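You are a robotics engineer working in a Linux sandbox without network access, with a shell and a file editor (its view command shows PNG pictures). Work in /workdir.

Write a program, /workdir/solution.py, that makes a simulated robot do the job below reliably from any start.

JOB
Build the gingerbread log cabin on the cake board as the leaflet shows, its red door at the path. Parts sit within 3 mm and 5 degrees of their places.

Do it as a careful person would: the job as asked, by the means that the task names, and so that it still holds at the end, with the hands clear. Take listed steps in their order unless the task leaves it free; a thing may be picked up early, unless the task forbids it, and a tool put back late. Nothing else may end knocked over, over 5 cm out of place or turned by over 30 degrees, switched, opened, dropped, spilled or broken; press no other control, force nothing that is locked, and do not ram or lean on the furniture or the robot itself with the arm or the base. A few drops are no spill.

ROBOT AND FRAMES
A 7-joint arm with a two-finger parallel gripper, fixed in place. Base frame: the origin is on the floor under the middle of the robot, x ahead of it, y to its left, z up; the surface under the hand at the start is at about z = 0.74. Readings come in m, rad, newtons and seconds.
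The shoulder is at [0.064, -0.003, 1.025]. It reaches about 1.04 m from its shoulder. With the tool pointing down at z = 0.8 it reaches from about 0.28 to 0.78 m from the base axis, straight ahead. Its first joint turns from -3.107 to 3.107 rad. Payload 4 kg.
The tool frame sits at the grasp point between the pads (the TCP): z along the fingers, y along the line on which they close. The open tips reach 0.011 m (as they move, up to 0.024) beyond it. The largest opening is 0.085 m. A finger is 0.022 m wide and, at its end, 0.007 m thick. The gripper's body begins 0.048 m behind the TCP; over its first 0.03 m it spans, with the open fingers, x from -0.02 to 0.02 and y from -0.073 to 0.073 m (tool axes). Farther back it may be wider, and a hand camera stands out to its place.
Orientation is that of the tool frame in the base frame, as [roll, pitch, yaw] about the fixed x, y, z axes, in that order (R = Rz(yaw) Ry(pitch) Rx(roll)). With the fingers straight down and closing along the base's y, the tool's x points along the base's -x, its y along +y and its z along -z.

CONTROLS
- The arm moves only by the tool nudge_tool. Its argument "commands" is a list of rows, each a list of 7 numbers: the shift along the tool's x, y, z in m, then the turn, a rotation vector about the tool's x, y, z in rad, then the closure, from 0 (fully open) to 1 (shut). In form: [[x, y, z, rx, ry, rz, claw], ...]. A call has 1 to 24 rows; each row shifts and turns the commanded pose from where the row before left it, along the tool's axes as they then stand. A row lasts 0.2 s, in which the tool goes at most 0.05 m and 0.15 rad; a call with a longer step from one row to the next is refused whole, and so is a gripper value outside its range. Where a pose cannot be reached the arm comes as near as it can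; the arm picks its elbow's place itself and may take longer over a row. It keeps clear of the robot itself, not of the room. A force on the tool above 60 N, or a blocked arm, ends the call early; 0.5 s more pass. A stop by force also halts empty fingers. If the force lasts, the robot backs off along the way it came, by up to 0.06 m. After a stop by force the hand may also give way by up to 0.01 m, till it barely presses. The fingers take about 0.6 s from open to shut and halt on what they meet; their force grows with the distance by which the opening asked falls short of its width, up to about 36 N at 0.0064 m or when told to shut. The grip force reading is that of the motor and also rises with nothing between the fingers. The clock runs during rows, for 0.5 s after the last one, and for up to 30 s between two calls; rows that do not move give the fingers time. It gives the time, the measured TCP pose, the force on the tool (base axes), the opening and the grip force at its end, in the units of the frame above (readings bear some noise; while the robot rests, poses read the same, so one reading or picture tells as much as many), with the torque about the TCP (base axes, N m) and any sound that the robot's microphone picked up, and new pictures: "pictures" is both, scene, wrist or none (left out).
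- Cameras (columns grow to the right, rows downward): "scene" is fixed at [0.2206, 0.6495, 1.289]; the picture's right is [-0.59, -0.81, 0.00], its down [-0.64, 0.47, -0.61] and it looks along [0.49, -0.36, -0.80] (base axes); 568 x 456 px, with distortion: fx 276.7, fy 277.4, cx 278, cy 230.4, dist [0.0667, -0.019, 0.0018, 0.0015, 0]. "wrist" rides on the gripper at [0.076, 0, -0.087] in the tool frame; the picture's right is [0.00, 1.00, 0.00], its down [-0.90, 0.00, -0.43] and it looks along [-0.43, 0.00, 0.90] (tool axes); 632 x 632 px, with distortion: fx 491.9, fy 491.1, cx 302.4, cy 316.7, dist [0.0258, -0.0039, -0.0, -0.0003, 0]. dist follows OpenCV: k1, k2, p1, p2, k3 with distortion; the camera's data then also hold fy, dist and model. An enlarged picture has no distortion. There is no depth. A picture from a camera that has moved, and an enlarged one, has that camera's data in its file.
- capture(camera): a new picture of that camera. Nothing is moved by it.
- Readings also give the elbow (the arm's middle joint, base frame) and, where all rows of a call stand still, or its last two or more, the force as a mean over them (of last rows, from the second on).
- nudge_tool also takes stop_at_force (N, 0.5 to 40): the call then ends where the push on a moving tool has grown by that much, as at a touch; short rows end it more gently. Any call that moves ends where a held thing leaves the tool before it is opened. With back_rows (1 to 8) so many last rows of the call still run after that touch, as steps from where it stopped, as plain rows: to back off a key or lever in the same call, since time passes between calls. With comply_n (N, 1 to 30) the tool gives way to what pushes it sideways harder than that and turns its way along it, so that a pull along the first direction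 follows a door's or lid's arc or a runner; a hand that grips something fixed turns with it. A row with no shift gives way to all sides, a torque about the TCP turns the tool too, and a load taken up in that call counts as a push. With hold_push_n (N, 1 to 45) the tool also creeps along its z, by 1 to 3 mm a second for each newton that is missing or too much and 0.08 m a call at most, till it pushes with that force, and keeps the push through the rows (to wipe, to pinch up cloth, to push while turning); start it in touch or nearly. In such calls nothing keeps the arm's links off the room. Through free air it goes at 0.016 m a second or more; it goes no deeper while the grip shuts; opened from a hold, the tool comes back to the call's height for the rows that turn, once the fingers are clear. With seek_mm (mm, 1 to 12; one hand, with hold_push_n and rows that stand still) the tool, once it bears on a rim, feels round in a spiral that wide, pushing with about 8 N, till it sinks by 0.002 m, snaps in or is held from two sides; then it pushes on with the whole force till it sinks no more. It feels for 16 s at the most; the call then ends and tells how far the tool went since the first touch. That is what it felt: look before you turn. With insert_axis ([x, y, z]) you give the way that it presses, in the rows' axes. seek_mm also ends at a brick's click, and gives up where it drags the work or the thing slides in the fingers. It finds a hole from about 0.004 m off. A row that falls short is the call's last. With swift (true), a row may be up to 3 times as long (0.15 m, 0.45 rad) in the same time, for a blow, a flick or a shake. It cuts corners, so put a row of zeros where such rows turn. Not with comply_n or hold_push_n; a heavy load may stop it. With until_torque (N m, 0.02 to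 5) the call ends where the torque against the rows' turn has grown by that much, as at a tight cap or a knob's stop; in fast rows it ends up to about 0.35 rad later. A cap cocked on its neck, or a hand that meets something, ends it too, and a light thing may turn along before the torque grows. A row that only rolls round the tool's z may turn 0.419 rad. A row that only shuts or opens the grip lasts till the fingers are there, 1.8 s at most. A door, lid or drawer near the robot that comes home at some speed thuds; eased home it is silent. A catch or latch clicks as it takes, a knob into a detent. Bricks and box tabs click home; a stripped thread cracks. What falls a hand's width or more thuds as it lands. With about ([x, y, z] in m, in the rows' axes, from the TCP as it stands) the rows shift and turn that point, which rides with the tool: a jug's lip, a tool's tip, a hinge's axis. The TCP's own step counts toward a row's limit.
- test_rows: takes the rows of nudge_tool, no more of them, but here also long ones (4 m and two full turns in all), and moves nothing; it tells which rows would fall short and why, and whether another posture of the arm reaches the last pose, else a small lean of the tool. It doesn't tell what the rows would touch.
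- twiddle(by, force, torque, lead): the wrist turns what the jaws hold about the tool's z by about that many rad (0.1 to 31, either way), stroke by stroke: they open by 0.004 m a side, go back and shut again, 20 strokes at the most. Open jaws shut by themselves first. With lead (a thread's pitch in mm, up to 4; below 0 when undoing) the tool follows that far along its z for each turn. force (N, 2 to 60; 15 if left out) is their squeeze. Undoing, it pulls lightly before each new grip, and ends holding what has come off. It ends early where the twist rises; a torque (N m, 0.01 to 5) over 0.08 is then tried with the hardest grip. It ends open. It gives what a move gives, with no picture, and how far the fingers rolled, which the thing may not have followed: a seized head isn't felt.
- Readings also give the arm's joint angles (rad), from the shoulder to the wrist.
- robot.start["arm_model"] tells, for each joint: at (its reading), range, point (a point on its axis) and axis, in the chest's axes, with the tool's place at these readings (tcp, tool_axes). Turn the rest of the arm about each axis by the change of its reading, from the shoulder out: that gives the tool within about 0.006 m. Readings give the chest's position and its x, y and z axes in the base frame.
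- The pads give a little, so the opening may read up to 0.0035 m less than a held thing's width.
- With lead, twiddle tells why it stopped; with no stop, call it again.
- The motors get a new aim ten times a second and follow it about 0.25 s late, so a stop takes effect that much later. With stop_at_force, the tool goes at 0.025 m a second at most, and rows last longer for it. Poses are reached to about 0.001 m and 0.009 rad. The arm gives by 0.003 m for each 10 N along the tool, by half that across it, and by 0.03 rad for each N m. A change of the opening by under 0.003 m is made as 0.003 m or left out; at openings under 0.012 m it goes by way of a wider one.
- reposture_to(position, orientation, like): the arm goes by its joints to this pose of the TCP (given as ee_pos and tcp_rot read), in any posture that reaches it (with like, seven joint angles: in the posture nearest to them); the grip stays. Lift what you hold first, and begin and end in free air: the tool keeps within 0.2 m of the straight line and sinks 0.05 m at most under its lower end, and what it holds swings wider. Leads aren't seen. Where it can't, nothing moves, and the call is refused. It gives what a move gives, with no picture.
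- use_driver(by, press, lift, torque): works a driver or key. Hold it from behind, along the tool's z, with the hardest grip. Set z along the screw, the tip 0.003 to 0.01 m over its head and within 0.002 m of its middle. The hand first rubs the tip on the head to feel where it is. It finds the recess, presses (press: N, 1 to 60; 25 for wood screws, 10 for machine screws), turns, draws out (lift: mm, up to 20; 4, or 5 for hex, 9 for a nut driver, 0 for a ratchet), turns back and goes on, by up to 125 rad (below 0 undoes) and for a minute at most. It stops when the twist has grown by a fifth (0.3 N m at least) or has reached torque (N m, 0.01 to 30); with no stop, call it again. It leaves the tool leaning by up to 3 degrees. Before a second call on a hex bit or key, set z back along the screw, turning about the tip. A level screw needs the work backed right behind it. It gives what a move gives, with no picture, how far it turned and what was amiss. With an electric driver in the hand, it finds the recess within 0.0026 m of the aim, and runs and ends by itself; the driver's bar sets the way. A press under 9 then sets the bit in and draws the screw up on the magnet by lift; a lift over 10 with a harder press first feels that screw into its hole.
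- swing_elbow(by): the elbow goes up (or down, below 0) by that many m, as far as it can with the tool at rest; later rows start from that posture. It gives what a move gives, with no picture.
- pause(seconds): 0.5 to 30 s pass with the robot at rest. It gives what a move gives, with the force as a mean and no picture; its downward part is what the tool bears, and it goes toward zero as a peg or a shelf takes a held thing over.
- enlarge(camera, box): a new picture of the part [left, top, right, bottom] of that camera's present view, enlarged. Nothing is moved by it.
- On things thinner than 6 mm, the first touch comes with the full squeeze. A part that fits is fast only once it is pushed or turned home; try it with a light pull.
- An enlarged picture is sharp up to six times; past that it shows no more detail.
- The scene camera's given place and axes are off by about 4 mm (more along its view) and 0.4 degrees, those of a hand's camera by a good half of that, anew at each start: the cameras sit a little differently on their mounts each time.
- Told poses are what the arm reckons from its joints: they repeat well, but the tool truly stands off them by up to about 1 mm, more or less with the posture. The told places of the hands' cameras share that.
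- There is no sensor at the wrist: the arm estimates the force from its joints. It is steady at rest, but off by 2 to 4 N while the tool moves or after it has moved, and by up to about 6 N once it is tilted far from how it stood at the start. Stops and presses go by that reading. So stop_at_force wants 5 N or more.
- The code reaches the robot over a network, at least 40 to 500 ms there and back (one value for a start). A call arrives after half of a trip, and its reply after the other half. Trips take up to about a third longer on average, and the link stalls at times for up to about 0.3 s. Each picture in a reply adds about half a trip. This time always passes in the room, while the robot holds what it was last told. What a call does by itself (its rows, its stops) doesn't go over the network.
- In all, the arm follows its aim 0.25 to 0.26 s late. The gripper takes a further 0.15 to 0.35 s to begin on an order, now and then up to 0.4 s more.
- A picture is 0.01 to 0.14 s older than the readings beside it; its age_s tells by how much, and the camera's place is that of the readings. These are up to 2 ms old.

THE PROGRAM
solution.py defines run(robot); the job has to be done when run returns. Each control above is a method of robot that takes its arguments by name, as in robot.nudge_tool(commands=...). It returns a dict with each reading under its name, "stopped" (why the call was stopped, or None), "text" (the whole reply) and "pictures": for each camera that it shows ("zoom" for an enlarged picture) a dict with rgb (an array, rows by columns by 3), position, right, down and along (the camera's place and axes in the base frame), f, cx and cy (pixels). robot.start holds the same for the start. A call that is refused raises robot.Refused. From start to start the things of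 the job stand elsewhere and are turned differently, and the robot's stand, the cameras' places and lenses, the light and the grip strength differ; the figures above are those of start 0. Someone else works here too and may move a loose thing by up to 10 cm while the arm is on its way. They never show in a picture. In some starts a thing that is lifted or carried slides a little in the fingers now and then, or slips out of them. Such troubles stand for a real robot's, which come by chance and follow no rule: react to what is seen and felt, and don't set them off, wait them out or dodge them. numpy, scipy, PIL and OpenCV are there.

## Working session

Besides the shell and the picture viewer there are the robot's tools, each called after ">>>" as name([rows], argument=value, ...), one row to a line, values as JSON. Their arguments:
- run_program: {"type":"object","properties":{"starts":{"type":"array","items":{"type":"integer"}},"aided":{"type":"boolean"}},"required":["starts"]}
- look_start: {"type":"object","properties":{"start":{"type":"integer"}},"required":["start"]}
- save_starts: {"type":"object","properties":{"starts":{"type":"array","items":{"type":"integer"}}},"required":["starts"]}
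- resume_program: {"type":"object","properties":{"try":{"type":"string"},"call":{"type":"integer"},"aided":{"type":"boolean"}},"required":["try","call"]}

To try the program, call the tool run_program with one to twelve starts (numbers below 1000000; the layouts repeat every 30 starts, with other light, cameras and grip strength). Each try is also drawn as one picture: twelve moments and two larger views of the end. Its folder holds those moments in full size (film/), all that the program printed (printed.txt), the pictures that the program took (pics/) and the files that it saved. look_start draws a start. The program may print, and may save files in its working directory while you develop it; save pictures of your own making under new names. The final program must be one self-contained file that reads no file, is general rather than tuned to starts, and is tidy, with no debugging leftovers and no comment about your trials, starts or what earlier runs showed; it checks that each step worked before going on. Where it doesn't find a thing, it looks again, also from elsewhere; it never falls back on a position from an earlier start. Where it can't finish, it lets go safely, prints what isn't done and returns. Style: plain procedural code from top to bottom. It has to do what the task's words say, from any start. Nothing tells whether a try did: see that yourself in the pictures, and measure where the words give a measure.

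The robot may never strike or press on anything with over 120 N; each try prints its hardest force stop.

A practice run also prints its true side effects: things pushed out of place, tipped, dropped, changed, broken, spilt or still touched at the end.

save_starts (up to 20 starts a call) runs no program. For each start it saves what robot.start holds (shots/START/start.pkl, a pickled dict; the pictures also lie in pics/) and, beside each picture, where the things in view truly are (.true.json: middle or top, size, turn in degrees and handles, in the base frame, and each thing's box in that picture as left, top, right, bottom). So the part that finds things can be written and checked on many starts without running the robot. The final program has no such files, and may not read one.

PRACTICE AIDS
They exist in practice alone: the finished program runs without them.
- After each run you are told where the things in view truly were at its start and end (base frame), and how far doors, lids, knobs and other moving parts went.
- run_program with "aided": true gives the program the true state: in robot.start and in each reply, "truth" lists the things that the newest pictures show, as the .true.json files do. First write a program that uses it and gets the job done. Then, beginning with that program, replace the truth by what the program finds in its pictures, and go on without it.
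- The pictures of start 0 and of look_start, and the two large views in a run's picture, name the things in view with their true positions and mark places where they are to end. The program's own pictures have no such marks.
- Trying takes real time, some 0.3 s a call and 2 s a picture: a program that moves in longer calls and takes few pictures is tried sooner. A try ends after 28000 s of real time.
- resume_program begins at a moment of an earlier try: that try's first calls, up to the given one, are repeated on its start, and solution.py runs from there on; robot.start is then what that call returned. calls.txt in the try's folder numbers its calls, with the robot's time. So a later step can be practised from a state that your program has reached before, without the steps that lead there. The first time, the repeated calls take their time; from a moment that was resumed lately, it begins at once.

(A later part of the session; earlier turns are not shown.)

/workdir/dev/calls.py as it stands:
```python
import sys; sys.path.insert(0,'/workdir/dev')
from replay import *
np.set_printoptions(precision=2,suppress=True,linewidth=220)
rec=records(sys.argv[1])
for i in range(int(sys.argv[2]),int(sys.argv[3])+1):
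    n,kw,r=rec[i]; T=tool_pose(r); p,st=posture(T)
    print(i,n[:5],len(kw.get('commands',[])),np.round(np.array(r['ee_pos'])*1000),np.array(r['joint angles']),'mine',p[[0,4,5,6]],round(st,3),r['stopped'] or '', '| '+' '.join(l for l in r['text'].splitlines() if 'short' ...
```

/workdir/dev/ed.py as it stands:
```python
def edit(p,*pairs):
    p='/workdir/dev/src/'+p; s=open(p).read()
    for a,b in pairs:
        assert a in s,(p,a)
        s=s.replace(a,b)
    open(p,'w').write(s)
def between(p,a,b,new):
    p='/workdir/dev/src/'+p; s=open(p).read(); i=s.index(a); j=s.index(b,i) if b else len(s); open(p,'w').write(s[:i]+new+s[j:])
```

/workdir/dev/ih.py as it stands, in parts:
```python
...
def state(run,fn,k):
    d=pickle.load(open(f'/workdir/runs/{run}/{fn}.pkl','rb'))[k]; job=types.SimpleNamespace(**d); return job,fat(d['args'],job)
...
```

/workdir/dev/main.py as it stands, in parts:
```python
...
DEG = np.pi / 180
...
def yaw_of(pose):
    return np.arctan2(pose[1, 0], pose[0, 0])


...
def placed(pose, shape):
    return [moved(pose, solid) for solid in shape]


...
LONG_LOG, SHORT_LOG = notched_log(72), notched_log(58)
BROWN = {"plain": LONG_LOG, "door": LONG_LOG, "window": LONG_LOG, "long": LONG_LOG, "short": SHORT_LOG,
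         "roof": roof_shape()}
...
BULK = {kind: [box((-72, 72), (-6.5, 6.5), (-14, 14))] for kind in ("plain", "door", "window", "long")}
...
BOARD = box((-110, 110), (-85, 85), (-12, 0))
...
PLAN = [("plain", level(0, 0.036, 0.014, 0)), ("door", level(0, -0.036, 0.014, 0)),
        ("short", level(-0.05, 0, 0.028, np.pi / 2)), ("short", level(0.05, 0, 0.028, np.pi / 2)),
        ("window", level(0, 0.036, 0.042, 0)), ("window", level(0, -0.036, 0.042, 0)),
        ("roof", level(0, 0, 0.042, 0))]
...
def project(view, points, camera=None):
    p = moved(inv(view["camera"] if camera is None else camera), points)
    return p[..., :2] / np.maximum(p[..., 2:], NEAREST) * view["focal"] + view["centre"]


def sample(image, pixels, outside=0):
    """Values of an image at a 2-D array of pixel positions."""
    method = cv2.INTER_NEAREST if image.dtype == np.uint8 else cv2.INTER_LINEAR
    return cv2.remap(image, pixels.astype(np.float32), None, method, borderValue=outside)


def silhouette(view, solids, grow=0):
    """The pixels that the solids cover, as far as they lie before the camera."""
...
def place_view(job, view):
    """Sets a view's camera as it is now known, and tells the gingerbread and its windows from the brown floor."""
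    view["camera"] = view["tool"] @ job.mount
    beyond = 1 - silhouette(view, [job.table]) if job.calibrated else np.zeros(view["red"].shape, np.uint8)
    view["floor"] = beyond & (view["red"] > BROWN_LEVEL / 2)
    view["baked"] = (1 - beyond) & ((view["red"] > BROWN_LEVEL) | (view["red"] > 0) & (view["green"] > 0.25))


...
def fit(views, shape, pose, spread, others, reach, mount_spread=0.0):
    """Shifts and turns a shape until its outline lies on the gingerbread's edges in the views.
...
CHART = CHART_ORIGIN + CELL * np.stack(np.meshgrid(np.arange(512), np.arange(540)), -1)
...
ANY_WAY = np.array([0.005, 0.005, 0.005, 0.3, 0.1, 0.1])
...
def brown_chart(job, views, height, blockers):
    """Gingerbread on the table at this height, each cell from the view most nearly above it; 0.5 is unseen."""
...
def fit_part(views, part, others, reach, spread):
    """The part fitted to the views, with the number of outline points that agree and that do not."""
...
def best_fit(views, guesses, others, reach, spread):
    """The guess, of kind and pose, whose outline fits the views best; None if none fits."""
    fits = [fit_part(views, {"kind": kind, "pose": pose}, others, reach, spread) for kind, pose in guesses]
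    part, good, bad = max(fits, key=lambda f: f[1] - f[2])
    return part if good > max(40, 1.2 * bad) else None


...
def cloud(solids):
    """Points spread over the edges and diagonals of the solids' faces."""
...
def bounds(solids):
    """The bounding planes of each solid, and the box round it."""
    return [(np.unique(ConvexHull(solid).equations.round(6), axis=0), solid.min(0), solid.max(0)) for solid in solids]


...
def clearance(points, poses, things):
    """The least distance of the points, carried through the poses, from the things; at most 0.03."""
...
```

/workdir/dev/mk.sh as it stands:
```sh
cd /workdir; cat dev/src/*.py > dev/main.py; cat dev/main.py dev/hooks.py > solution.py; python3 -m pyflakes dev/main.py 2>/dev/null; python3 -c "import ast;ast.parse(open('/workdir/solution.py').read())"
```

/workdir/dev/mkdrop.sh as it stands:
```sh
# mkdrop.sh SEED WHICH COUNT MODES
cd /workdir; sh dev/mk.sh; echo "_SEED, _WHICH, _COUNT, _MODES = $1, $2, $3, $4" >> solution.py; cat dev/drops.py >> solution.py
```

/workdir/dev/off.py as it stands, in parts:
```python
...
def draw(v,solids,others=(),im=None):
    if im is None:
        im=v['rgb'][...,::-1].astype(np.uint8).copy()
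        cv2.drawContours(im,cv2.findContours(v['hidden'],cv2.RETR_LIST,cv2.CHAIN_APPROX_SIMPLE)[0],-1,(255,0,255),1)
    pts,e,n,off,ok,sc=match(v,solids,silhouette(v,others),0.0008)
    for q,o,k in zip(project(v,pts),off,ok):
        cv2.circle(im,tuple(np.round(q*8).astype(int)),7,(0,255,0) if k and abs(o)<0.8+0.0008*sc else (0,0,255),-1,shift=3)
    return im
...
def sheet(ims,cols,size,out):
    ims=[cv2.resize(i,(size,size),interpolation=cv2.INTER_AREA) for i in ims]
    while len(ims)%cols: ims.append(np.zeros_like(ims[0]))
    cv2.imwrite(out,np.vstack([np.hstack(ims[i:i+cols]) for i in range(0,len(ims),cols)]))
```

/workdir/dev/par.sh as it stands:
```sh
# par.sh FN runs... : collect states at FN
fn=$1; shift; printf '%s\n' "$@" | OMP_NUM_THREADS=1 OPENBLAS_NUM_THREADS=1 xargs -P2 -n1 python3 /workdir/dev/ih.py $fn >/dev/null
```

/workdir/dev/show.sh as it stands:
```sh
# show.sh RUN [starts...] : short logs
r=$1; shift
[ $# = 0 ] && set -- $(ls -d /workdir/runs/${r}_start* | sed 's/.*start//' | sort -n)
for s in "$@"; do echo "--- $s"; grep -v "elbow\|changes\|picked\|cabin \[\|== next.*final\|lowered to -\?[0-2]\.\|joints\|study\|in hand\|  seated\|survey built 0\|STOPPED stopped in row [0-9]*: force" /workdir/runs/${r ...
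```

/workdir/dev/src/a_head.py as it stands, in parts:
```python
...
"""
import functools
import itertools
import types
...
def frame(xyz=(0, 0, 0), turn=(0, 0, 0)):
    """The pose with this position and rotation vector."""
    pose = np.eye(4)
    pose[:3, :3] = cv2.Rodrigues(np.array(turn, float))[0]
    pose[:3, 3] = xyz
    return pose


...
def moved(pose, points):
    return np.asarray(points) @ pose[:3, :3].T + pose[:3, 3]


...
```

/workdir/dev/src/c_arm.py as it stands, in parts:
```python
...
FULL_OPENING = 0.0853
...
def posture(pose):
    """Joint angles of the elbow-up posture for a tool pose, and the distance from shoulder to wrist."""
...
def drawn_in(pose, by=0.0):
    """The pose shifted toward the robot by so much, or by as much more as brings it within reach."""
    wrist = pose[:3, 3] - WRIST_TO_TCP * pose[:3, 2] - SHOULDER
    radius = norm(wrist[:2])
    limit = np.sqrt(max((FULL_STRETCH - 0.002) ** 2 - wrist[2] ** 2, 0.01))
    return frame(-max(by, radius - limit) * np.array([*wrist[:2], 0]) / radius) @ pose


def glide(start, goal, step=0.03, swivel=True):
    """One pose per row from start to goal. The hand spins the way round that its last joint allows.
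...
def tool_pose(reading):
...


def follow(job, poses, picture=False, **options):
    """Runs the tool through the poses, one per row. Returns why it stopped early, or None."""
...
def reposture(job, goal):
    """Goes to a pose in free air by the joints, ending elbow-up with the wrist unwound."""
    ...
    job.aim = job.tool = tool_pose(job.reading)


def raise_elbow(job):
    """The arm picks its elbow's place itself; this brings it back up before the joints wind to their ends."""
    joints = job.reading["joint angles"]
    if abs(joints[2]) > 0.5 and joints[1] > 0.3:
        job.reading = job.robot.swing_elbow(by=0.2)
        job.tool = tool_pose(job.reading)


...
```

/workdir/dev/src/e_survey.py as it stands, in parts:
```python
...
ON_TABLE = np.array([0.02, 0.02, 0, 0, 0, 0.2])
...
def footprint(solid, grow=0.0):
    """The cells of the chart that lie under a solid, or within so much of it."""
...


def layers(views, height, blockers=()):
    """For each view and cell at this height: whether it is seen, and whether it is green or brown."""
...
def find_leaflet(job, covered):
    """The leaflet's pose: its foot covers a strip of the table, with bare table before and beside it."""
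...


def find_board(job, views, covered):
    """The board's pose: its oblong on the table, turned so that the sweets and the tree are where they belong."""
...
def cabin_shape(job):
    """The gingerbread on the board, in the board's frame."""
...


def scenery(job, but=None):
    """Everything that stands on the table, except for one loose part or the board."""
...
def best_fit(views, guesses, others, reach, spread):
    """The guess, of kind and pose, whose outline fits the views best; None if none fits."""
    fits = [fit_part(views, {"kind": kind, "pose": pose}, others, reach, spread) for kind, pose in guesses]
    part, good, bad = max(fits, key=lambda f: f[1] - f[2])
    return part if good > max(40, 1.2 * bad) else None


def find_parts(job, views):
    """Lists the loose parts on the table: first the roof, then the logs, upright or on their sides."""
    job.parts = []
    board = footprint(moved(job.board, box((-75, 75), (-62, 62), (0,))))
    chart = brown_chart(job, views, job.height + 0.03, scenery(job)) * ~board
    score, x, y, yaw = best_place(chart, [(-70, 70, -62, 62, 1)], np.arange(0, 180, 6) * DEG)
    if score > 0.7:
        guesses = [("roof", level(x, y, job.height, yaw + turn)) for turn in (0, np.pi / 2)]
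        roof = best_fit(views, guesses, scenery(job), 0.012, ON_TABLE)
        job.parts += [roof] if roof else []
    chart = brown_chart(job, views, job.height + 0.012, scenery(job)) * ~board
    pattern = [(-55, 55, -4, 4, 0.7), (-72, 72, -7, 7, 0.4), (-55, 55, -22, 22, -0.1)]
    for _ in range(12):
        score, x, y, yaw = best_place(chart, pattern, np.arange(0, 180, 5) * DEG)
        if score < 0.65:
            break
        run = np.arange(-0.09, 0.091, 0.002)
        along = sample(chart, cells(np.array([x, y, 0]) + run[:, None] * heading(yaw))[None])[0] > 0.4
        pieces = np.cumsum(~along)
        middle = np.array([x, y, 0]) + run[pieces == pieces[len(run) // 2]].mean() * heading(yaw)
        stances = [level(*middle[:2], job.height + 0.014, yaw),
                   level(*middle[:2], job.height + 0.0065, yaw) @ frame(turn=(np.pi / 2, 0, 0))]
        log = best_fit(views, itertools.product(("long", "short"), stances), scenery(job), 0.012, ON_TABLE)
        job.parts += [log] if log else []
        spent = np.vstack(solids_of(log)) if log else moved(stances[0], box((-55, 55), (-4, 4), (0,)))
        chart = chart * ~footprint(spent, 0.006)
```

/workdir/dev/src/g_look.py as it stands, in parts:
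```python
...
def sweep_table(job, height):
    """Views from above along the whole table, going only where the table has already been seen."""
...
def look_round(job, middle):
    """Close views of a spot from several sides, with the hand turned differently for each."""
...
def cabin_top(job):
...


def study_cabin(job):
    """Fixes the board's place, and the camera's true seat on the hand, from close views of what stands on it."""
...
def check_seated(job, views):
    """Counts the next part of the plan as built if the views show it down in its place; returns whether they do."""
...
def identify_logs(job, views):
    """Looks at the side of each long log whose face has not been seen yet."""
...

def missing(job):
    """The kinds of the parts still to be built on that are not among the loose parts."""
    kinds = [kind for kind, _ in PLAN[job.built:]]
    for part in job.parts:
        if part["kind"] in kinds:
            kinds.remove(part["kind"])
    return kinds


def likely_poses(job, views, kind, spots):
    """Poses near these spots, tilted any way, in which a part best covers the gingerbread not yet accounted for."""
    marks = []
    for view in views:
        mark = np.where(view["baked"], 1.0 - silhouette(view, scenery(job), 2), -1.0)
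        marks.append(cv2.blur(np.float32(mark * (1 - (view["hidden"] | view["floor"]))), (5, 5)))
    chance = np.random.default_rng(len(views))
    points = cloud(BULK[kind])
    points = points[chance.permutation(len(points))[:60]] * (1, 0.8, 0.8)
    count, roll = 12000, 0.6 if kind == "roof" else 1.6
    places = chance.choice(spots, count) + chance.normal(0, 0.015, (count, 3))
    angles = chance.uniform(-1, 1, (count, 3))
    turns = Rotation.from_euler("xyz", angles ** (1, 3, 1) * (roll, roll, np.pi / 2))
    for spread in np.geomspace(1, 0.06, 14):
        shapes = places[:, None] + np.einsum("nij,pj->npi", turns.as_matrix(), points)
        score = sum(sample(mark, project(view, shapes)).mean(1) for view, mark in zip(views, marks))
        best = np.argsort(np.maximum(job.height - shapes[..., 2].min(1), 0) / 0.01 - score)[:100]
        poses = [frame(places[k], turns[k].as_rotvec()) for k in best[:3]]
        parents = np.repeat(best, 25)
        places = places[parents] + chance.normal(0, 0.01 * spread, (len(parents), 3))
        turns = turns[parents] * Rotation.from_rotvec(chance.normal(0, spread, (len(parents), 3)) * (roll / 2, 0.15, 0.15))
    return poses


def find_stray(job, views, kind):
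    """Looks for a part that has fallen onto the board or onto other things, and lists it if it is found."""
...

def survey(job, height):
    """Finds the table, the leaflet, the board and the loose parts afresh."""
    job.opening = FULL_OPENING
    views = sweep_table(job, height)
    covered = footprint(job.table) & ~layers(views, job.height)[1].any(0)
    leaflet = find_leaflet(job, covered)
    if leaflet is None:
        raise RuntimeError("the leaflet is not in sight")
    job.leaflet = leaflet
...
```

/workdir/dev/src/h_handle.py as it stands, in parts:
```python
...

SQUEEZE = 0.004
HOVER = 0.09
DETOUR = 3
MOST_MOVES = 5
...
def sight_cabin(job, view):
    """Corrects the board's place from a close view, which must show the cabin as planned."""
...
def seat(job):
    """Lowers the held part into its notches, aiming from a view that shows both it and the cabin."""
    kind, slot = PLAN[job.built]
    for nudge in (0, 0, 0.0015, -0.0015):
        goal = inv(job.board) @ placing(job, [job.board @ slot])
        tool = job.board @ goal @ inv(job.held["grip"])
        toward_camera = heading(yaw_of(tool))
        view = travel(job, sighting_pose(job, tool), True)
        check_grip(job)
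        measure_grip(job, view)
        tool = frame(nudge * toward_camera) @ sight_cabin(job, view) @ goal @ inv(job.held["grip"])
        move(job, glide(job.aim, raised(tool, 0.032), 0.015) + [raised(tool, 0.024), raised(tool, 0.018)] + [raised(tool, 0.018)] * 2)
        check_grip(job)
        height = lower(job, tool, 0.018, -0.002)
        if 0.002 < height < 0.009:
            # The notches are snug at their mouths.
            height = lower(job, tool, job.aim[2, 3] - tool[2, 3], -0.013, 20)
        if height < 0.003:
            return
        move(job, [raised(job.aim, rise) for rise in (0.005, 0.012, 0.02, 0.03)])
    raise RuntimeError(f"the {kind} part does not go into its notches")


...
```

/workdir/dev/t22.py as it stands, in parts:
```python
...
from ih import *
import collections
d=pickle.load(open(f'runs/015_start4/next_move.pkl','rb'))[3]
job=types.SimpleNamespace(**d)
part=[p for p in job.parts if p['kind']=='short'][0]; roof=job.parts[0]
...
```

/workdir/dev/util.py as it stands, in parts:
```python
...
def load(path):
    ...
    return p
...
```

```bash
cd /workdir; cat > dev/final.py <<'E'
"""final.py runs... : offsets of the built parts from their places, from the last truth seen of each"""
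import sys,pickle,numpy as np
np.set_printoptions(precision=1,suppress=True,linewidth=200)
for run in sys.argv[1:]:
    f=open(run+'/rec.pkl','rb'); T=[]
    try:
        while 1:
            n,k,r=pickle.load(f)
            if r.get('truth'): t=r['truth']; T.append(t['things'] if isinstance(t,dict) else t)
    except EOFError: pass
    if not T: continue
    B=[x for t in T for x in t if x['name']=='cake board'][-1]; a=np.radians(B['yaw']); R=np.array([[np.cos(a),np.sin(a)],[-np.sin(a),np.cos(a)]])
    slots=[(0,36,766),(0,-36,766),(-50,0,780),(50,0,780),(0,36,794),(0,-36,794),(0,0,838)]; off=[None]*7
    for t in T[-4:]:
        for x in t:
            p=np.r_[R@(np.array(x['centre'][:2])-B['centre'][:2]),x['centre'][2]]*1000
            for i,s in enumerate(slots):
                if np.linalg.norm(p-s)<8 and x['name']!='cake board': off[i]=p-s
    if off[6] is None: print(run[5:],'no roof'); continue
    m=lambda i,j:np.mean([o for o in off[i:j] if o is not None],0)[:2]
    print(run[5:],'levels',m(0,2),m(2,4),m(4,6),off[6][:2],'max',round(max(np.linalg.norm(o) for o in off if o is not None),1))
E
python3 dev/final.py runs/015_* runs/017_* runs/018_*
```

```text
015_start0 levels [-0.1  0.7] [-0.2  1.4] [0.2 1.1] [0.6 0.8] max 1.6
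015_start1 levels [0.3 0.4] [-0.1  0.7] [-0.1  0.7] [-0.8  0.6] max 1.3
015_start10 levels [0.4 0.3] [0.4 1.1] [0.4 1.1] [0.  1.4] max 1.4
015_start11 levels [-0.4  0.2] [0.  1.1] [0.2 0.4] [0.5 0.9] max 1.7
015_start12 levels [-0.1  1.1] [0.6 0.9] [0.6 0.9] [0.3 1.4] max 1.8
015_start13 levels [-0.3 -0.4] [-0. -0.] [-0.3 -0.4] [0. 0.] max 1.2
015_start14 levels [0.9 0.6] [1.2 1. ] [1.2 1. ] [1.4 0.4] max 2.2
015_start3 levels [0.7 0.7] [0.7 1.4] [0.7 1.4] [0.  1.4] max 2.2
015_start4 no roof
015_start5 levels [-0.7  0.1] [-0.3  0.4] [-0.  0.] [0.8 0.6] max 1.0
015_start7 levels [-0.6 -0.9] [-1.1 -1.2] [-0.8 -1.6] [-0.4 -1.4] max 2.1
015_start9 levels [-0.7  0. ] [-0.3  0.4] [-0.7  0. ] [-0.7  0.7] max 1.2
017_start15 levels [0.3 0.4] [0.3 1.1] [0.3 1.1] [-0.1  1.4] max 1.9
017_start17 levels [ 0.  -0.7] [ 0.4 -0.4] [ 0.  -0.7] [ 0.7 -0.7] max 1.5
017_start18 levels [-0.1  0.7] [-0.1  0.7] [-0.5  1. ] [-0.8  0.6] max 1.8
017_start19 levels [0.2 0.7] [0.2 0.7] [0.8 0.5] [1.7 1.1] max 2.0
017_start34 levels [0.8 0.6] [-0.3  1.1] [0.1 0.7] [0.1 1.4] max 1.4
017_start4 levels [0.1 0.7] [0. 0.] [ 0.3 -0.4] [ 0.6 -0.8] max 1.6
017_start41 levels [-0.4  0.2] [0.5 0.9] [0.5 0.9] [1.4 0.4] max 2.0
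017_start43 levels [-0.3 -0.4] [-0.4  0.3] [-0.4  0.3] [-0.8  0.5] max 1.2
018_start30 levels [-0.5  1. ] [-0.1  0.7] [0.3 0.4] [0. 0.] max 1.6
018_start31 levels [0.3 0.4] [-0.4  0.3] [-0.4  0.3] [-1.4 -0.1] max 1.4
018_start32 levels [-0.5  1. ] [-0.6  1.7] [-0.2  1.4] [0.6 0.8] max 1.9
018_start33 levels [0.  1.4] [0.4 1.8] [0.7 1.4] [0.  1.4] max 2.2
018_start35 levels [0.1 0.7] [-0.3  0.4] [0.8 0.6] [0.8 0.6] max 1.3
018_start36 levels [0.  0.7] [0.8 0.7] [0.8 0.7] [0.8 0.7] max 1.6
018_start37 levels [-0.6 -0.9] [-0.1 -1.8] [-0.8 -1.6] [-0.4 -1.4] max 2.1
018_start38 levels [0.7 0. ] [ 1.1 -0.3] [2.1 0.1] [2.8 0.1] max 2.8
```

```bash
cd /workdir; python3 dev/calls.py runs/018_start31 116 123 | cut -c1-170; grep -n -i -B1 -A1 "refus" runs/018_start31/calls.txt | head; grep -n "reposture" dev/main.py
```

```text
116 nudge 21 [416. 556. 879.] [ 1.    0.92  0.    0.96  0.01  1.18 -0.09] mine [ 1.    0.01  1.18 -0.09] 0.654 stopped in row 8: the held thing left the tool; the command
117 nudge 11 [416. 556. 890.] [ 1.    0.91  0.    0.94  0.01  1.2  -0.09] mine [ 1.01  0.01  1.21 -0.09] 0.657  | 
118 nudge 20 [ 490.  308. 1227.] [ 0.68  0.17  0.08  1.21 -0.02  1.26  0.02] mine [ 0.62  0.    1.26 -0.  ] 0.607  | 
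119 nudge 11 [ 490.  308. 1227.] [ 0.68  0.17  0.08  1.21 -0.02  1.26  0.02] mine [ 0.62  0.    1.26 -0.  ] 0.607  | 
120 nudge 4 [ 490.  308. 1187.] [ 0.67  0.15  0.07  1.36 -0.02  1.12  0.02] mine [ 0.62 -0.    1.12 -0.  ] 0.575  | 
121 repos 0 [ 205.  421. 1187.] [ 1.22 -0.04 -0.01  1.58 -0.01  1.1   0.01] mine [ 1.24 -0.    1.1  -0.  ] 0.523  | 
122 nudge 3 [ 205.  421. 1187.] [ 1.22 -0.04 -0.01  1.58 -0.    1.1   0.01] mine [ 1.24  0.    1.1  -0.  ] 0.524  | 
123 repos 0 [ 624.   29. 1187.] [ 0.06  0.24  0.02  1.25 -0.01  1.14  0.01] mine [ 0.05 -0.01  1.14  0.01] 0.6  | 
225:def reposture(job, goal):
227:    job.reading = job.robot.reposture_to(position=goal[:3, 3].tolist(), like=posture(goal)[0].tolist(),
720:            reposture(job, overhead(spot, height))
743:        reposture(job, overhead(spot, height))
```

```bash
cd /workdir; cat > /tmp/e3.py <<'E'
import sys; sys.path.insert(0,'/workdir/dev')
from ed import *
edit('a_head.py',('import functools\n','import collections\nimport functools\n'))
between('c_arm.py','def reposture(','def raise_elbow(','''def reposture(job, goal):
    """Goes to a pose high above the table: by the joints, ending elbow-up with the wrist unwound, or else straight."""
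    try:
        job.reading = job.robot.reposture_to(position=goal[:3, 3].tolist(), like=posture(goal)[0].tolist(),
                                             orientation=Rotation.from_matrix(goal[:3, :3]).as_euler("xyz").tolist())
        job.aim = job.tool = tool_pose(job.reading)
    except job.robot.Refused:
        follow(job, glide(job.aim, goal))


''')
edit('e_survey.py',
('''    return part if good > max(40, 1.2 * bad) else None
''','''    return {**part, "misfit": bad / good} if good > max(40, 1.2 * bad) else None
'''),
('''        job.parts += [log] if log else []
''','''        if log and clearance(cloud(BULK[log["kind"]]), [log["pose"]], bounds([moved(job.board, BOARD)])) > -0.002:
            job.parts.append(log)
'''))
between('g_look.py','def missing(','def likely_poses(','''def missing(job, by_shape=False):
    """How many parts of each kind, or shape, are still to be built on and are not among the loose parts."""
    counts = collections.Counter()
    for kind, count in [(kind, 1) for kind, _ in PLAN[job.built:]] + [(part["kind"], -1) for part in job.parts]:
        counts["long" if by_shape and BROWN[kind] is LONG_LOG else kind] += count
    return counts


''')
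between('g_look.py','def survey(',None,'''def list_parts(job, views, close_views):
    """Finds and names every part that is still to be built on."""
    find_parts(job, views)
    for part in sorted(job.parts, key=lambda part: -part["misfit"]):
        if missing(job, True)[part["kind"]] < 0:
            job.parts = [other for other in job.parts if other is not part]
    if +missing(job, True):
        check_seated(job, close_views)
    for shape in missing(job, True).elements():
        find_stray(job, views + close_views, shape)
    identify_logs(job, close_views)
    names = [kind for kind in +missing(job) if BROWN[kind] is LONG_LOG]
    for part in job.parts:
        if part["kind"] == "long" and len(names) == 1:
            part["kind"] = names[0]
    if -missing(job):
        raise RuntimeError("the long logs cannot be told apart")


def survey(job, height):
    """Finds the table, the leaflet, the board and the loose parts afresh."""
    job.opening = FULL_OPENING
    views = sweep_table(job, height)
    covered = footprint(job.table) & ~layers(views, job.height)[1].any(0)
    leaflet = find_leaflet(job, covered)
    if leaflet is None:
        raise RuntimeError("the leaflet is not in sight")
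    job.leaflet = leaflet
    board = find_board(job, views, covered)
    if board is None:
        raise RuntimeError("the cake board is not in sight")
    job.board, job.parts = board, []
    job.board = fit(views, cabin_shape(job), job.board, ON_TABLE, scenery(job, job.board), 0.012)[0]
    close_views = study_cabin(job)
    for view in views:
        place_view(job, view)
    list_parts(job, views, close_views)
''')
edit('h_handle.py',
('''        tool = frame(nudge * toward_camera) @ sight_cabin(job, view) @ goal @ inv(job.held["grip"])
''','''        tool = drawn_in(frame(nudge * toward_camera) @ sight_cabin(job, view) @ goal @ inv(job.held["grip"]), GIVE)
'''),
('SQUEEZE = 0.004\n','SQUEEZE = 0.004\nGIVE = 0.0005  # the arm yields outward by this much as it presses down\n'))
E
python3 /tmp/e3.py; sh dev/mkdrop.sh 3 "[6]" 1 "['late','any']"
```

```text
(no output)
```

>>> run_program(starts=[39,40,42,44,45,46,47,48], aided=true)

```text
start 39: the program ran to its end; ended at 568 s after 177 calls; force stops 0; side effects: none; picture: runs/025_start39/film.png
truly, at the start (base frame, m): cake board middle [0.525, 0.281, 0.764], turned -132.0 degrees; door log middle [0.344, 0.456, 0.754], turned -50.0 degrees; long log middle [0.588, 0.082, 0.754], turned -38.0 degrees; short log middle [0.33, 0.626, 0.754], turned -136.0 degrees; window log middle [0.305, 0.392, 0.754], turned 144.0 degrees; short log middle [0.756, -0.052, 0.754], turned -150.0 degrees; window log middle [0.462, 0.564, 0.754], turned -153.0 degrees; cabin roof middle [0.743, 0.089, 0.784], turned -133.0 degrees; cabin leaflet middle [0.677, 0.394, 0.888], turned -45.0 degrees
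truly, at the end (base frame, m): cake board middle [0.525, 0.281, 0.764], turned -132.0 degrees; door log middle [0.498, 0.305, 0.766], turned -132.0 degrees; long log middle [0.552, 0.257, 0.766], turned 48.0 degrees; short log middle [0.558, 0.318, 0.78], turned 138.0 degrees; window log middle [0.552, 0.257, 0.794], turned 48.0 degrees; short log middle [0.492, 0.243, 0.78], turned 138.0 degrees; window log middle [0.498, 0.305, 0.794], turned 48.0 degrees; cabin roof middle [0.453, 0.176, 0.811], turned -127.0 degrees; cabin leaflet middle [0.677, 0.394, 0.888], turned -45.0 degrees
Looking again: the roof part cannot be made out in the fingers.
Looking again: no roof part is in sight.
Looking again: no roof part is in sight.
Looking again: no roof part is in sight.
Looking again: no roof part is in sight.
Not done; still to be built on: roof

start 40: the program ran to its end; ended at 428 s after 144 calls; force stops 0; side effects: none; picture: runs/025_start40/film.png
truly, at the start (base frame, m): cake board middle [0.582, 0.325, 0.764], turned -44.0 degrees; door log middle [0.389, 0.442, 0.754], turned -40.0 degrees; long log middle [0.652, 0.111, 0.754], turned 135.0 degrees; short log middle [0.308, 0.552, 0.754], turned 51.0 degrees; window log middle [0.315, 0.414, 0.754], turned -30.0 degrees; short log middle [0.787, -0.019, 0.754], turned 52.0 degrees; window log middle [0.454, 0.54, 0.754], turned -52.0 degrees; cabin roof middle [0.767, 0.137, 0.784], turned -49.0 degrees; cabin leaflet middle [0.724, 0.42, 0.888], turned -46.0 degrees
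truly, at the end (base frame, m): cake board middle [0.582, 0.325, 0.764], turned -44.0 degrees; door log middle [0.557, 0.299, 0.766], turned 136.0 degrees; long log middle [0.607, 0.35, 0.766], turned -45.0 degrees; short log middle [0.546, 0.361, 0.78], turned 45.0 degrees; window log middle [0.607, 0.35, 0.794], turned 135.0 degrees; window log middle [0.557, 0.3, 0.794], turned 135.0 degrees; cabin roof middle [0.582, 0.325, 0.838], turned 135.0 degrees; cabin leaflet middle [0.724, 0.42, 0.888], turned -46.0 degrees
Looking again: the roof part cannot be made out in the fingers.
The cabin is built.

start 42: the program ran to its end; ended at 537 s after 174 calls; force stops 0; side effects: none; picture: runs/025_start42/film.png
truly, at the start (base frame, m): cake board middle [0.566, 0.221, 0.764], turned -31.0 degrees; door log middle [0.386, 0.365, 0.754], turned -44.0 degrees; long log middle [0.71, -0.072, 0.754], turned 135.0 degrees; short log middle [0.317, 0.514, 0.754], turned 31.0 degrees; window log middle [0.333, 0.333, 0.754], turned -46.0 degrees; short log middle [0.89, 0.007, 0.754], turned -130.0 degrees; window log middle [0.427, 0.466, 0.754], turned -170.0 degrees; cabin roof middle [0.735, 0.067, 0.784], turned -34.0 degrees
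truly, at the end (base frame, m): cake board middle [0.566, 0.221, 0.764], turned -31.0 degrees; short log middle [0.522, 0.247, 0.78], turned 59.0 degrees; window log middle [0.547, 0.191, 0.794], turned 149.0 degrees; window log middle [0.584, 0.252, 0.794], turned 149.0 degrees; cabin roof middle [0.566, 0.221, 0.838], turned -31.0 degrees; cabin leaflet middle [0.735, 0.323, 0.888], turned -42.0 degrees
Looking again: the roof part cannot be made out in the fingers.
Looking again: no roof part is in sight.
Looking again: no roof part is in sight.
The cabin is built.

start 44: the program ran to its end; ended at 497 s after 170 calls; force stops 0; side effects: none; picture: runs/025_start44/film.png
truly, at the start (base frame, m): cake board middle [0.582, 0.188, 0.764], turned -60.0 degrees; door log middle [0.423, 0.341, 0.754], turned -45.0 degrees; long log middle [0.764, -0.132, 0.754], turned 144.0 degrees; short log middle [0.402, 0.561, 0.754], turned 91.0 degrees; window log middle [0.419, 0.393, 0.754], turned -45.0 degrees; short log middle [0.885, -0.084, 0.754], turned 33.0 degrees; window log middle [0.504, 0.487, 0.754], turned -127.0 degrees; cabin roof middle [0.774, 0.04, 0.784], turned 168.0 degrees
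truly, at the end (base frame, m): cake board middle [0.582, 0.188, 0.764], turned -60.0 degrees; door log middle [0.551, 0.17, 0.766], turned 120.0 degrees; long log middle [0.613, 0.206, 0.766], turned -60.0 degrees; short log middle [0.557, 0.232, 0.78], turned 31.0 degrees; window log middle [0.613, 0.207, 0.794], turned 120.0 degrees; short log middle [0.607, 0.145, 0.78], turned -149.0 degrees; window log middle [0.551, 0.169, 0.794], turned 120.0 degrees; cabin roof middle [0.718, 0.116, 0.791], turned 150.0 degrees; cabin leaflet middle [0.744, 0.323, 0.888], turned -45.0 degrees
Looking again: the roof part cannot be made out in the fingers.
Looking again: things round the roof part are not where they were.
Looking again: things round the roof part are not where they were.
Looking again: things round the roof part are not where they were.
Looking again: things round the roof part are not where they were.
Not done; still to be built on: roof

start 45: the program ran to its end; ended at 502 s after 159 calls; force stops 0; side effects: none; picture: runs/025_start45/film.png
truly, at the start (base frame, m): cake board middle [0.611, 0.28, 0.764], turned -50.0 degrees; door log middle [0.41, 0.443, 0.754], turned -33.0 degrees; long log middle [0.693, 0.02, 0.754], turned -54.0 degrees; short log middle [0.312, 0.603, 0.754], turned -43.0 degrees; window log middle [0.367, 0.378, 0.754], turned -19.0 degrees; short log middle [0.847, -0.039, 0.754], turned 32.0 degrees; window log middle [0.436, 0.516, 0.754], turned 116.0 degrees; cabin roof middle [0.759, 0.131, 0.784], turned 140.0 degrees
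truly, at the end (base frame, m): cake board middle [0.611, 0.28, 0.764], turned -50.0 degrees; door log middle [0.584, 0.257, 0.766], turned 130.0 degrees; long log middle [0.639, 0.303, 0.766], turned 130.0 degrees; short log middle [0.579, 0.318, 0.78], turned -140.0 degrees; window log middle [0.584, 0.257, 0.794], turned 130.0 degrees; short log middle [0.643, 0.242, 0.78], turned 40.0 degrees; window log middle [0.639, 0.303, 0.794], turned -50.0 degrees; cabin roof middle [0.609, 0.286, 0.848], turned 134.0 degrees; cabin leaflet middle [0.737, 0.402, 0.888], turned -46.0 degrees
Looking again: the roof part cannot be made out in the fingers.
Looking again: what stands on the board is not as planned.
Looking again: what stands on the board is not as planned.
Looking again: what stands on the board is not as planned.
Looking again: what stands on the board is not as planned.
Not done; still to be built on: roof

start 46: the program ran to its end; ended at 544 s after 176 calls; force stops 0; side effects: none; picture: runs/025_start46/film.png
truly, at the start (base frame, m): cake board middle [0.61, 0.25, 0.764], turned -48.0 degrees; door log middle [0.439, 0.392, 0.754], turned -43.0 degrees; long log middle [0.702, 0.011, 0.754], turned -46.0 degrees; short log middle [0.424, 0.573, 0.754], turned 26.0 degrees; window log middle [0.396, 0.362, 0.754], turned -49.0 degrees; short log middle [0.904, -0.057, 0.754], turned -164.0 degrees; window log middle [0.469, 0.445, 0.754], turned -45.0 degrees; cabin roof middle [0.83, 0.086, 0.784], turned -38.0 degrees; cabin leaflet middle [0.745, 0.398, 0.888], turned -45.0 degrees
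truly, at the end (base frame, m): cake board middle [0.61, 0.25, 0.764], turned -48.0 degrees; door log middle [0.584, 0.225, 0.766], turned 132.0 degrees; long log middle [0.637, 0.273, 0.766], turned 132.0 degrees; short log middle [0.577, 0.285, 0.78], turned 42.0 degrees; window log middle [0.584, 0.224, 0.794], turned 132.0 degrees; short log middle [0.645, 0.212, 0.78], turned -138.0 degrees; window log middle [0.638, 0.272, 0.794], turned 133.0 degrees; cabin roof middle [0.429, 0.446, 0.785], turned 133.0 degrees; cabin leaflet middle [0.745, 0.398, 0.888], turned -45.0 degrees
Looking again: the roof part cannot be made out in the fingers.
Looking again: no roof part is in sight.
Looking again: no roof part is in sight.
Looking again: no roof part is in sight.
Looking again: no roof part is in sight.
Not done; still to be built on: roof

start 47: the program ran to its end; ended at 579 s after 185 calls; force stops 0; side effects: none; picture: runs/025_start47/film.png
truly, at the start (base frame, m): cake board middle [0.514, 0.322, 0.764], turned -45.0 degrees; door log middle [0.298, 0.454, 0.754], turned -56.0 degrees; long log middle [0.501, 0.157, 0.754], turned -37.0 degrees; short log middle [0.199, 0.578, 0.754], turned -97.0 degrees; window log middle [0.268, 0.395, 0.754], turned -53.0 degrees; short log middle [0.751, 0.0, 0.754], turned -121.0 degrees; window log middle [0.331, 0.644, 0.754], turned 23.0 degrees; cabin roof middle [0.687, 0.131, 0.784], turned 46.0 degrees; cabin leaflet middle [0.646, 0.432, 0.888], turned -44.0 degrees
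truly, at the end (base frame, m): cake board middle [0.514, 0.322, 0.764], turned -45.0 degrees; long log middle [0.54, 0.347, 0.766], turned 135.0 degrees; window log middle [0.541, 0.347, 0.794], turned 135.0 degrees; short log middle [0.55, 0.286, 0.78], turned -135.0 degrees; window log middle [0.49, 0.296, 0.794], turned -46.0 degrees; cabin roof middle [0.453, 0.373, 0.82], turned -35.0 degrees; cabin leaflet middle [0.646, 0.432, 0.888], turned -44.0 degrees
Looking again: the roof part cannot be made out in the fingers.
Looking again: no roof part is in sight.
Looking again: no roof part is in sight.
Looking again: no roof part is in sight.
Looking again: no roof part is in sight.
Not done; still to be built on: roof

start 48: the program ran to its end; ended at 569 s after 191 calls; force stops 0; side effects: none; picture: runs/025_start48/film.png
truly, at the start (base frame, m): cake board middle [0.501, 0.31, 0.764], turned -52.0 degrees; door log middle [0.296, 0.426, 0.754], turned 122.0 degrees; long log middle [0.619, 0.097, 0.754], turned 130.0 degrees; short log middle [0.191, 0.558, 0.754], turned -157.0 degrees; window log middle [0.198, 0.419, 0.754], turned -36.0 degrees; short log middle [0.836, 0.073, 0.754], turned -134.0 degrees; window log middle [0.306, 0.61, 0.754], turned -50.0 degrees; cabin roof middle [0.726, 0.131, 0.784], turned -39.0 degrees; inner lid middle [-0.05, 0.763, 0.747], turned -45.0 degrees
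truly, at the end (base frame, m): cake board middle [0.501, 0.31, 0.764], turned -52.0 degrees; door log middle [0.472, 0.288, 0.766], turned -53.0 degrees; long log middle [0.529, 0.332, 0.766], turned -53.0 degrees; short log middle [0.47, 0.35, 0.78], turned -143.0 degrees; window log middle [0.472, 0.289, 0.794], turned 128.0 degrees; short log middle [0.531, 0.271, 0.78], turned -143.0 degrees; window log middle [0.53, 0.333, 0.794], turned 128.0 degrees; cabin roof middle [0.567, 0.223, 0.808], turned 127.0 degrees; cabin leaflet middle [0.62, 0.451, 0.888], turned -43.0 degrees
Looking again: the roof part cannot be made out in the fingers.
Looking again: no roof part is in sight.
Looking again: no roof part is in sight.
Looking again: no roof part is in sight.
Looking again: no roof part is in sight.
Not done; still to be built on: roof
```

```bash
cd /workdir; cat > dev/ends.py <<'E'
import sys,cv2,glob,numpy as np
ims=[]
for r in sys.argv[1:]:
    f=sorted(glob.glob(f'/workdir/runs/{r}/pics/*wrist.png'))[-2]; im=cv2.resize(cv2.imread(f),(400,400)); cv2.putText(im,r,(5,20),0,.6,(255,255,0),2); ims.append(im)
while len(ims)%3: ims.append(ims[0]*0)
cv2.imwrite('/workdir/dev/a.png',np.vstack([np.hstack(ims[i:i+3]) for i in range(0,len(ims),3)]))
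E
python3 dev/ends.py 025_start{39,44,45,46,47,48}; W=150 N=9 sh dev/show.sh 025 39 42 44 45 46 47 48 | grep -v "RAISED in measure\|UNSEATED\|survey built\|no roof part"; python3 - <<'E'
import pickle
for s in (39,44,45,46,47,48):
    f=open(f'/workdir/runs/025_start{s}/rec.pkl','rb'); last=None
    try:
        while 1:
            n,k,r=pickle.load(f); t=r.get('truth')
            if t:
                for x in (t['things'] if isinstance(t,dict) else t):
                    if 'roof' in x['name']: last=x
    except EOFError: pass
    print(s,last['centre'],last['tilt'],last['foot_top_z'])
E
```

```text
--- 39
[ 96/p36  123s] FORCED DROP late roof [494.8 214.5 834.4]
[124/p48  161s] STRAY roof none 114/247 119/234
[138/p57  186s] STRAY roof none 106/247 108/249
--- 42
[ 99/p36  126s] FORCED DROP any roof [590.2 185.5 829.8]
[127/p48  165s] STRAY roof none 230/344 222/350
[142/p57  191s] STRAY roof none 195/371 195/381
--- 44
[103/p38  128s] FORCED DROP any roof [704.1 105.1 825.7]
[127/p48  156s] RAISED in pick : things round the roof part are not where they were
[139/p55  172s] RAISED in pick : things round the roof part are not where they were
[152/p62  187s] RAISED in pick : things round the roof part are not where they were
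--- 45
[100/p37  127s] FORCED DROP late roof [611.4 285.8 832.7]
[159/p68  197s] end
--- 46
[ 99/p36  125s] FORCED DROP late roof [579.  288.6 831.9]
[125/p48  164s] STRAY roof none 68/626 43/637
[140/p57  191s] STRAY roof none 56/650 54/643
--- 47
[104/p41  130s] FORCED DROP late roof [477.7 356.4 833.7]
[132/p53  171s] STRAY roof none 58/468 82/440
[147/p62  194s] STRAY roof none 134/430 145/418
--- 48
[ 61/p24   83s] == next 3 roof MOVE cost 5.0 pitch 25 skew [-0.  0. -0.] open 39
[115/p40  140s] FORCED DROP late roof [546.1 249.9 833.6]
[142/p52  181s] STRAY roof none 107/426 111/425
[155/p61  202s] STRAY roof none 125/367 132/358
39 [0.453, 0.176, 0.811] 43 [0.729, 0.893]
44 [0.718, 0.116, 0.791] 7 [0.738, 0.844]
45 [0.609, 0.286, 0.848] 5 [0.796, 0.9]
46 [0.429, 0.446, 0.785] 155 [0.715, 0.856]
47 [0.453, 0.373, 0.82] 34 [0.743, 0.898]
48 [0.567, 0.223, 0.808] 33 [0.731, 0.885]
```

View /workdir/dev/a.png

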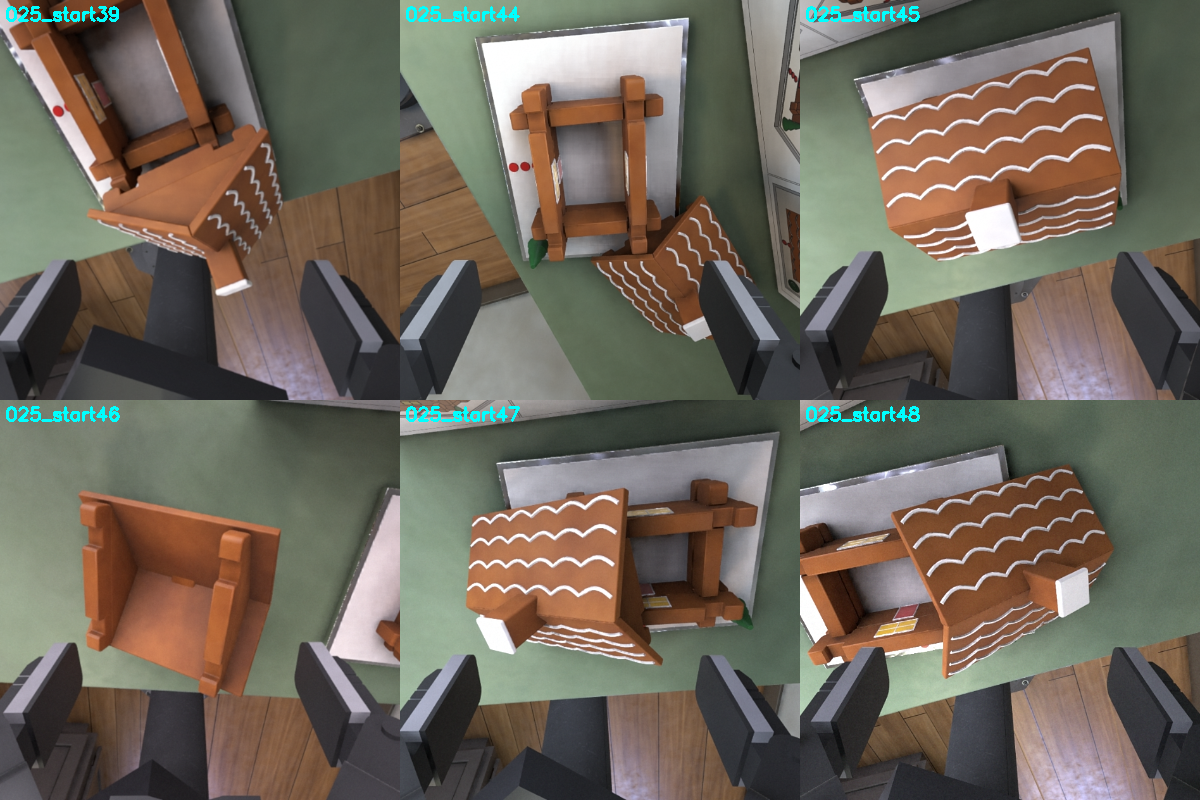

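```bash
cd /workdir; time sh dev/par.sh likely_poses,study_cabin runs/025_start{39,42,44,45,46,47,48,40} runs/018_start{30,32,33,35,36,37,38}; sed -n 1,200p dev/replay.py | grep -n "def " 
```

```text
5:def records(run):
14:def with_rgb(r):
21:    def __init__(s,run,stop=10**9): s.rec=records(run); s.start=with_rgb(s.rec[0][2]); s.i=0; s.stop=stop
22:    def __getattr__(s,name):
23:        def call(**kw):
29:def replay(run,show=(),stop=10**9,src=None):
33:    def read_view(job):
35:    def agreement(vs,solids,others,*a):
real	5m10.286s
user	9m4.159s
sys	0m6.543s
```

```bash
cd /workdir; cat > /tmp/e4.py <<'E'
import sys; sys.path.insert(0,'/workdir/dev')
from ed import *
between('g_look.py','def likely_poses(','def list_parts(','''def pierced(solids, eyes, rays):
    """Which rays meet the solids; each eye has its own bundle of rays."""
    hit = False
    for planes, _, _ in solids:
        slope = rays @ planes[:, :3].T + 1e-9
        run = -(eyes @ planes[:, :3].T + planes[:, 3])[:, None] / slope
        hit = hit | (np.where(slope < 0, run, 0).max(2) < np.where(slope > 0, run, np.inf).min(2))
    return hit


def likely_poses(job, views, kind, spots):
    """Poses near these spots, tilted any way, in which a part best covers the gingerbread not yet accounted for."""
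    chance = np.random.default_rng(len(views))
    clues = []
    for view in views:
        size = int(0.004 * view["focal"][0] / (view["camera"][2, 3] - job.height)) + 1
        brown = cv2.morphologyEx(view["baked"], cv2.MORPH_CLOSE, np.ones((size, size), np.uint8))
        strange = brown & (1 - (silhouette(view, scenery(job), size // 2) | view["hidden"]))
        mark = (brown - 1.0 + 0.3 * strange) * (1 - (view["hidden"] | view["floor"]))
        pixels = np.argwhere(cv2.erode(strange, np.ones((3, 3), np.uint8)))[:, ::-1]
        rays = np.column_stack([(pixels - view["centre"]) / view["focal"], np.ones(len(pixels))])
        rays = rays[chance.permutation(len(rays))[:min(40, len(rays) // size ** 2)]] @ view["camera"][:3, :3].T
        clues.append((view, cv2.blur(np.float32(mark), (5, 5)), rays))
    solids, points = bounds(BULK[kind]), cloud(BROWN[kind])
    points = points[chance.permutation(len(points))[:80]] * 0.97
    count, tilt = 8000, np.array([1, 1, 1.6] if kind == "roof" else [1.6, 1.6, 1.6])
    places = chance.choice(spots, count) + chance.normal(0, 0.02, (count, 3))
    turns = Rotation.from_euler("xyz", chance.uniform(-1, 1, (count, 3)) ** (1, 1 if kind == "roof" else 3, 1) * tilt)
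    for spread in np.geomspace(1, 0.04, 20):
        axes = turns.as_matrix()
        shapes = places[:, None] + points @ axes.transpose(0, 2, 1)
        score = -np.maximum(job.height - shapes[..., 2].min(1), 0) / 0.01
        for view, mark, rays in clues:
            eyes = np.einsum("ni,nij->nj", view["camera"][:3, 3] - places, axes)
            score += sample(mark, project(view, shapes)).mean(1) + pierced(solids, eyes, rays @ axes).sum(1) / 40
        best = np.argsort(-score)[:int(20 + 130 * spread)]
        poses = [frame(places[k], turns[k].as_rotvec()) for k in best[:3]]
        parents = np.resize(best, 1500)
        places = places[parents] + chance.normal(0, 0.01 * spread, (len(parents), 3))
        twist = spread * np.array([0.25 if kind == "roof" else 0.8, 0.2, 0.2])
        turns = turns[parents] * Rotation.from_rotvec(chance.normal(0, twist, (len(parents), 3)))
    return poses


def find_stray(job, views, kind):
    """Looks for a part that has fallen onto the board or onto other things, and lists it if it is found."""
    heights = job.height + np.array([0.01, 0.03, 0.05, 0.07])
    spots = np.vstack([np.column_stack([CHART[strange], np.full(strange.sum(), height)]) for height in heights
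                       for strange in [brown_chart(job, views, height, scenery(job)) > 0.9]] + [cabin_top(job)])
    middle = moved(likely_poses(job, views, kind, spots)[0], np.vstack(BULK[kind]).mean(0))
    close_views = look_round(job, middle)
    poses = likely_poses(job, close_views, kind, [middle])
    rolls = (0,) if kind == "roof" else (0, -25, 25, 90)
    guesses = [(kind, pose @ frame(turn=(roll * DEG, 0, 0))) for pose in poses[:2] for roll in rolls]
    part = best_fit(close_views, guesses, scenery(job), 0.005, ANY_WAY)
    if part is not None:
        if part["pose"][2, 2] < 0 and kind != "roof":
            part["pose"] = part["pose"] @ frame(turn=(np.pi, 0, 0))
        job.parts.append(part)


''')
E
python3 /tmp/e4.py; sh dev/mk.sh; cat > dev/t31.py <<'E'
import sys,time; sys.path.insert(0,'/workdir/dev')
from ih import *
np.set_printoptions(precision=1,suppress=True,linewidth=220)
ims=[]
for a in sys.argv[1:]:
    run,k=a.split(':'); k=int(k)
    job,(views,kind,spots)=state(run,'likely_poses',k)
    for v in views: v['tool']=v['camera']@inv(job.mount); place_view(job,v)
    t=time.time(); P=likely_poses(job,views,kind,spots); dt=time.time()-t
    tr=job.truth; tr=tr['things'] if isinstance(tr,dict) else tr
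    def rep(p):
        c=moved(p,(0,0,.0445*(kind=='roof'))); th=min([x for x in tr if (kind=='roof')==('roof' in x['name'])] or tr,key=lambda x:norm(np.array(x['centre'])-c))
        return f"{(c-th['centre'])*1000} tilt {np.degrees(np.arccos(abs(p[2,2]))):.0f}/{th['tilt']} yaw {np.degrees(yaw_of(p))%180:.0f}/{th['yaw']%180:.0f}"
    s=f"{a} {kind} {len(views)}v {dt:.1f}s {rep(P[0])}"; p=P[0]
    if len(spots)==1:
        rolls = (0,) if kind == "roof" else (0, -25, 25, 90)
        f=[fit_part(views,{'kind':kind,'pose':p@frame(turn=(r*DEG,0,0))},scenery(job),.005,ANY_WAY) for p in P[:2] for r in rolls]
        f=max(f,key=lambda f:f[1]-f[2]); p=f[0]['pose']; s+=f" -> {rep(p)} {f[1]}/{f[2]}"
        ims+=[draw(v,placed(p,BROWN[kind]),scenery(job)) for v in views[:2]]
    print(s)
if ims: sheet(ims,4,330,'dev/a.png')
E
python3 dev/t31.py 025_start{39,42,46,47,48,40}:{0,1}
```

```text
025_start39:0 roof 8v 4.0s [-1.8  0.7  0.1] tilt 45/43 yaw 52/53
025_start39:1 roof 3v 1.7s [ 8.1  5.7 -1.2] tilt 48/43 yaw 52/53 -> [ 1.8  3.5 -4.9] tilt 48/43 yaw 52/53 163/74
025_start42:0 roof 8v 3.5s [ 1.8 -0.  -2.7] tilt 37/34 yaw 158/159
025_start42:1 roof 3v 1.7s [ 3.5 -1.3 -6.4] tilt 37/34 yaw 159/159 -> [ 0.2 -0.7  1.1] tilt 34/34 yaw 159/159 467/74
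025_start46:0 roof 8v 2.7s [-5.9  7.6 24.4] tilt 38/155 yaw 128/133
025_start46:1 roof 3v 1.7s [-9.2  1.4 38.7] tilt 39/155 yaw 133/133 -> [-7.5  5.3 40.9] tilt 36/155 yaw 137/133 149/540
025_start47:0 roof 8v 3.4s [-0.1 -1.7  2.2] tilt 34/34 yaw 142/145
025_start47:1 roof 3v 1.6s [ 1.6 -0.3 -3. ] tilt 32/34 yaw 144/145 -> [ 0.5 -0.2  2.1] tilt 35/34 yaw 144/145 473/51
025_start48:0 roof 8v 3.4s [ 1.1  0.8 -1.7] tilt 37/33 yaw 126/127
025_start48:1 roof 3v 1.6s [-1.3  0.8 -0.1] tilt 34/33 yaw 125/127 -> [0.7 0.1 0.9] tilt 33/33 yaw 127/127 458/60
025_start40:0 roof 8v 3.4s [ 3.2 -0.9 -1.1] tilt 40/37 yaw 136/138
025_start40:1 roof 3v 1.6s [-2.6 -4.1 -1. ] tilt 37/37 yaw 139/138 -> [ 1.  -1.1 -0.4] tilt 37/37 yaw 138/138 475/76
```

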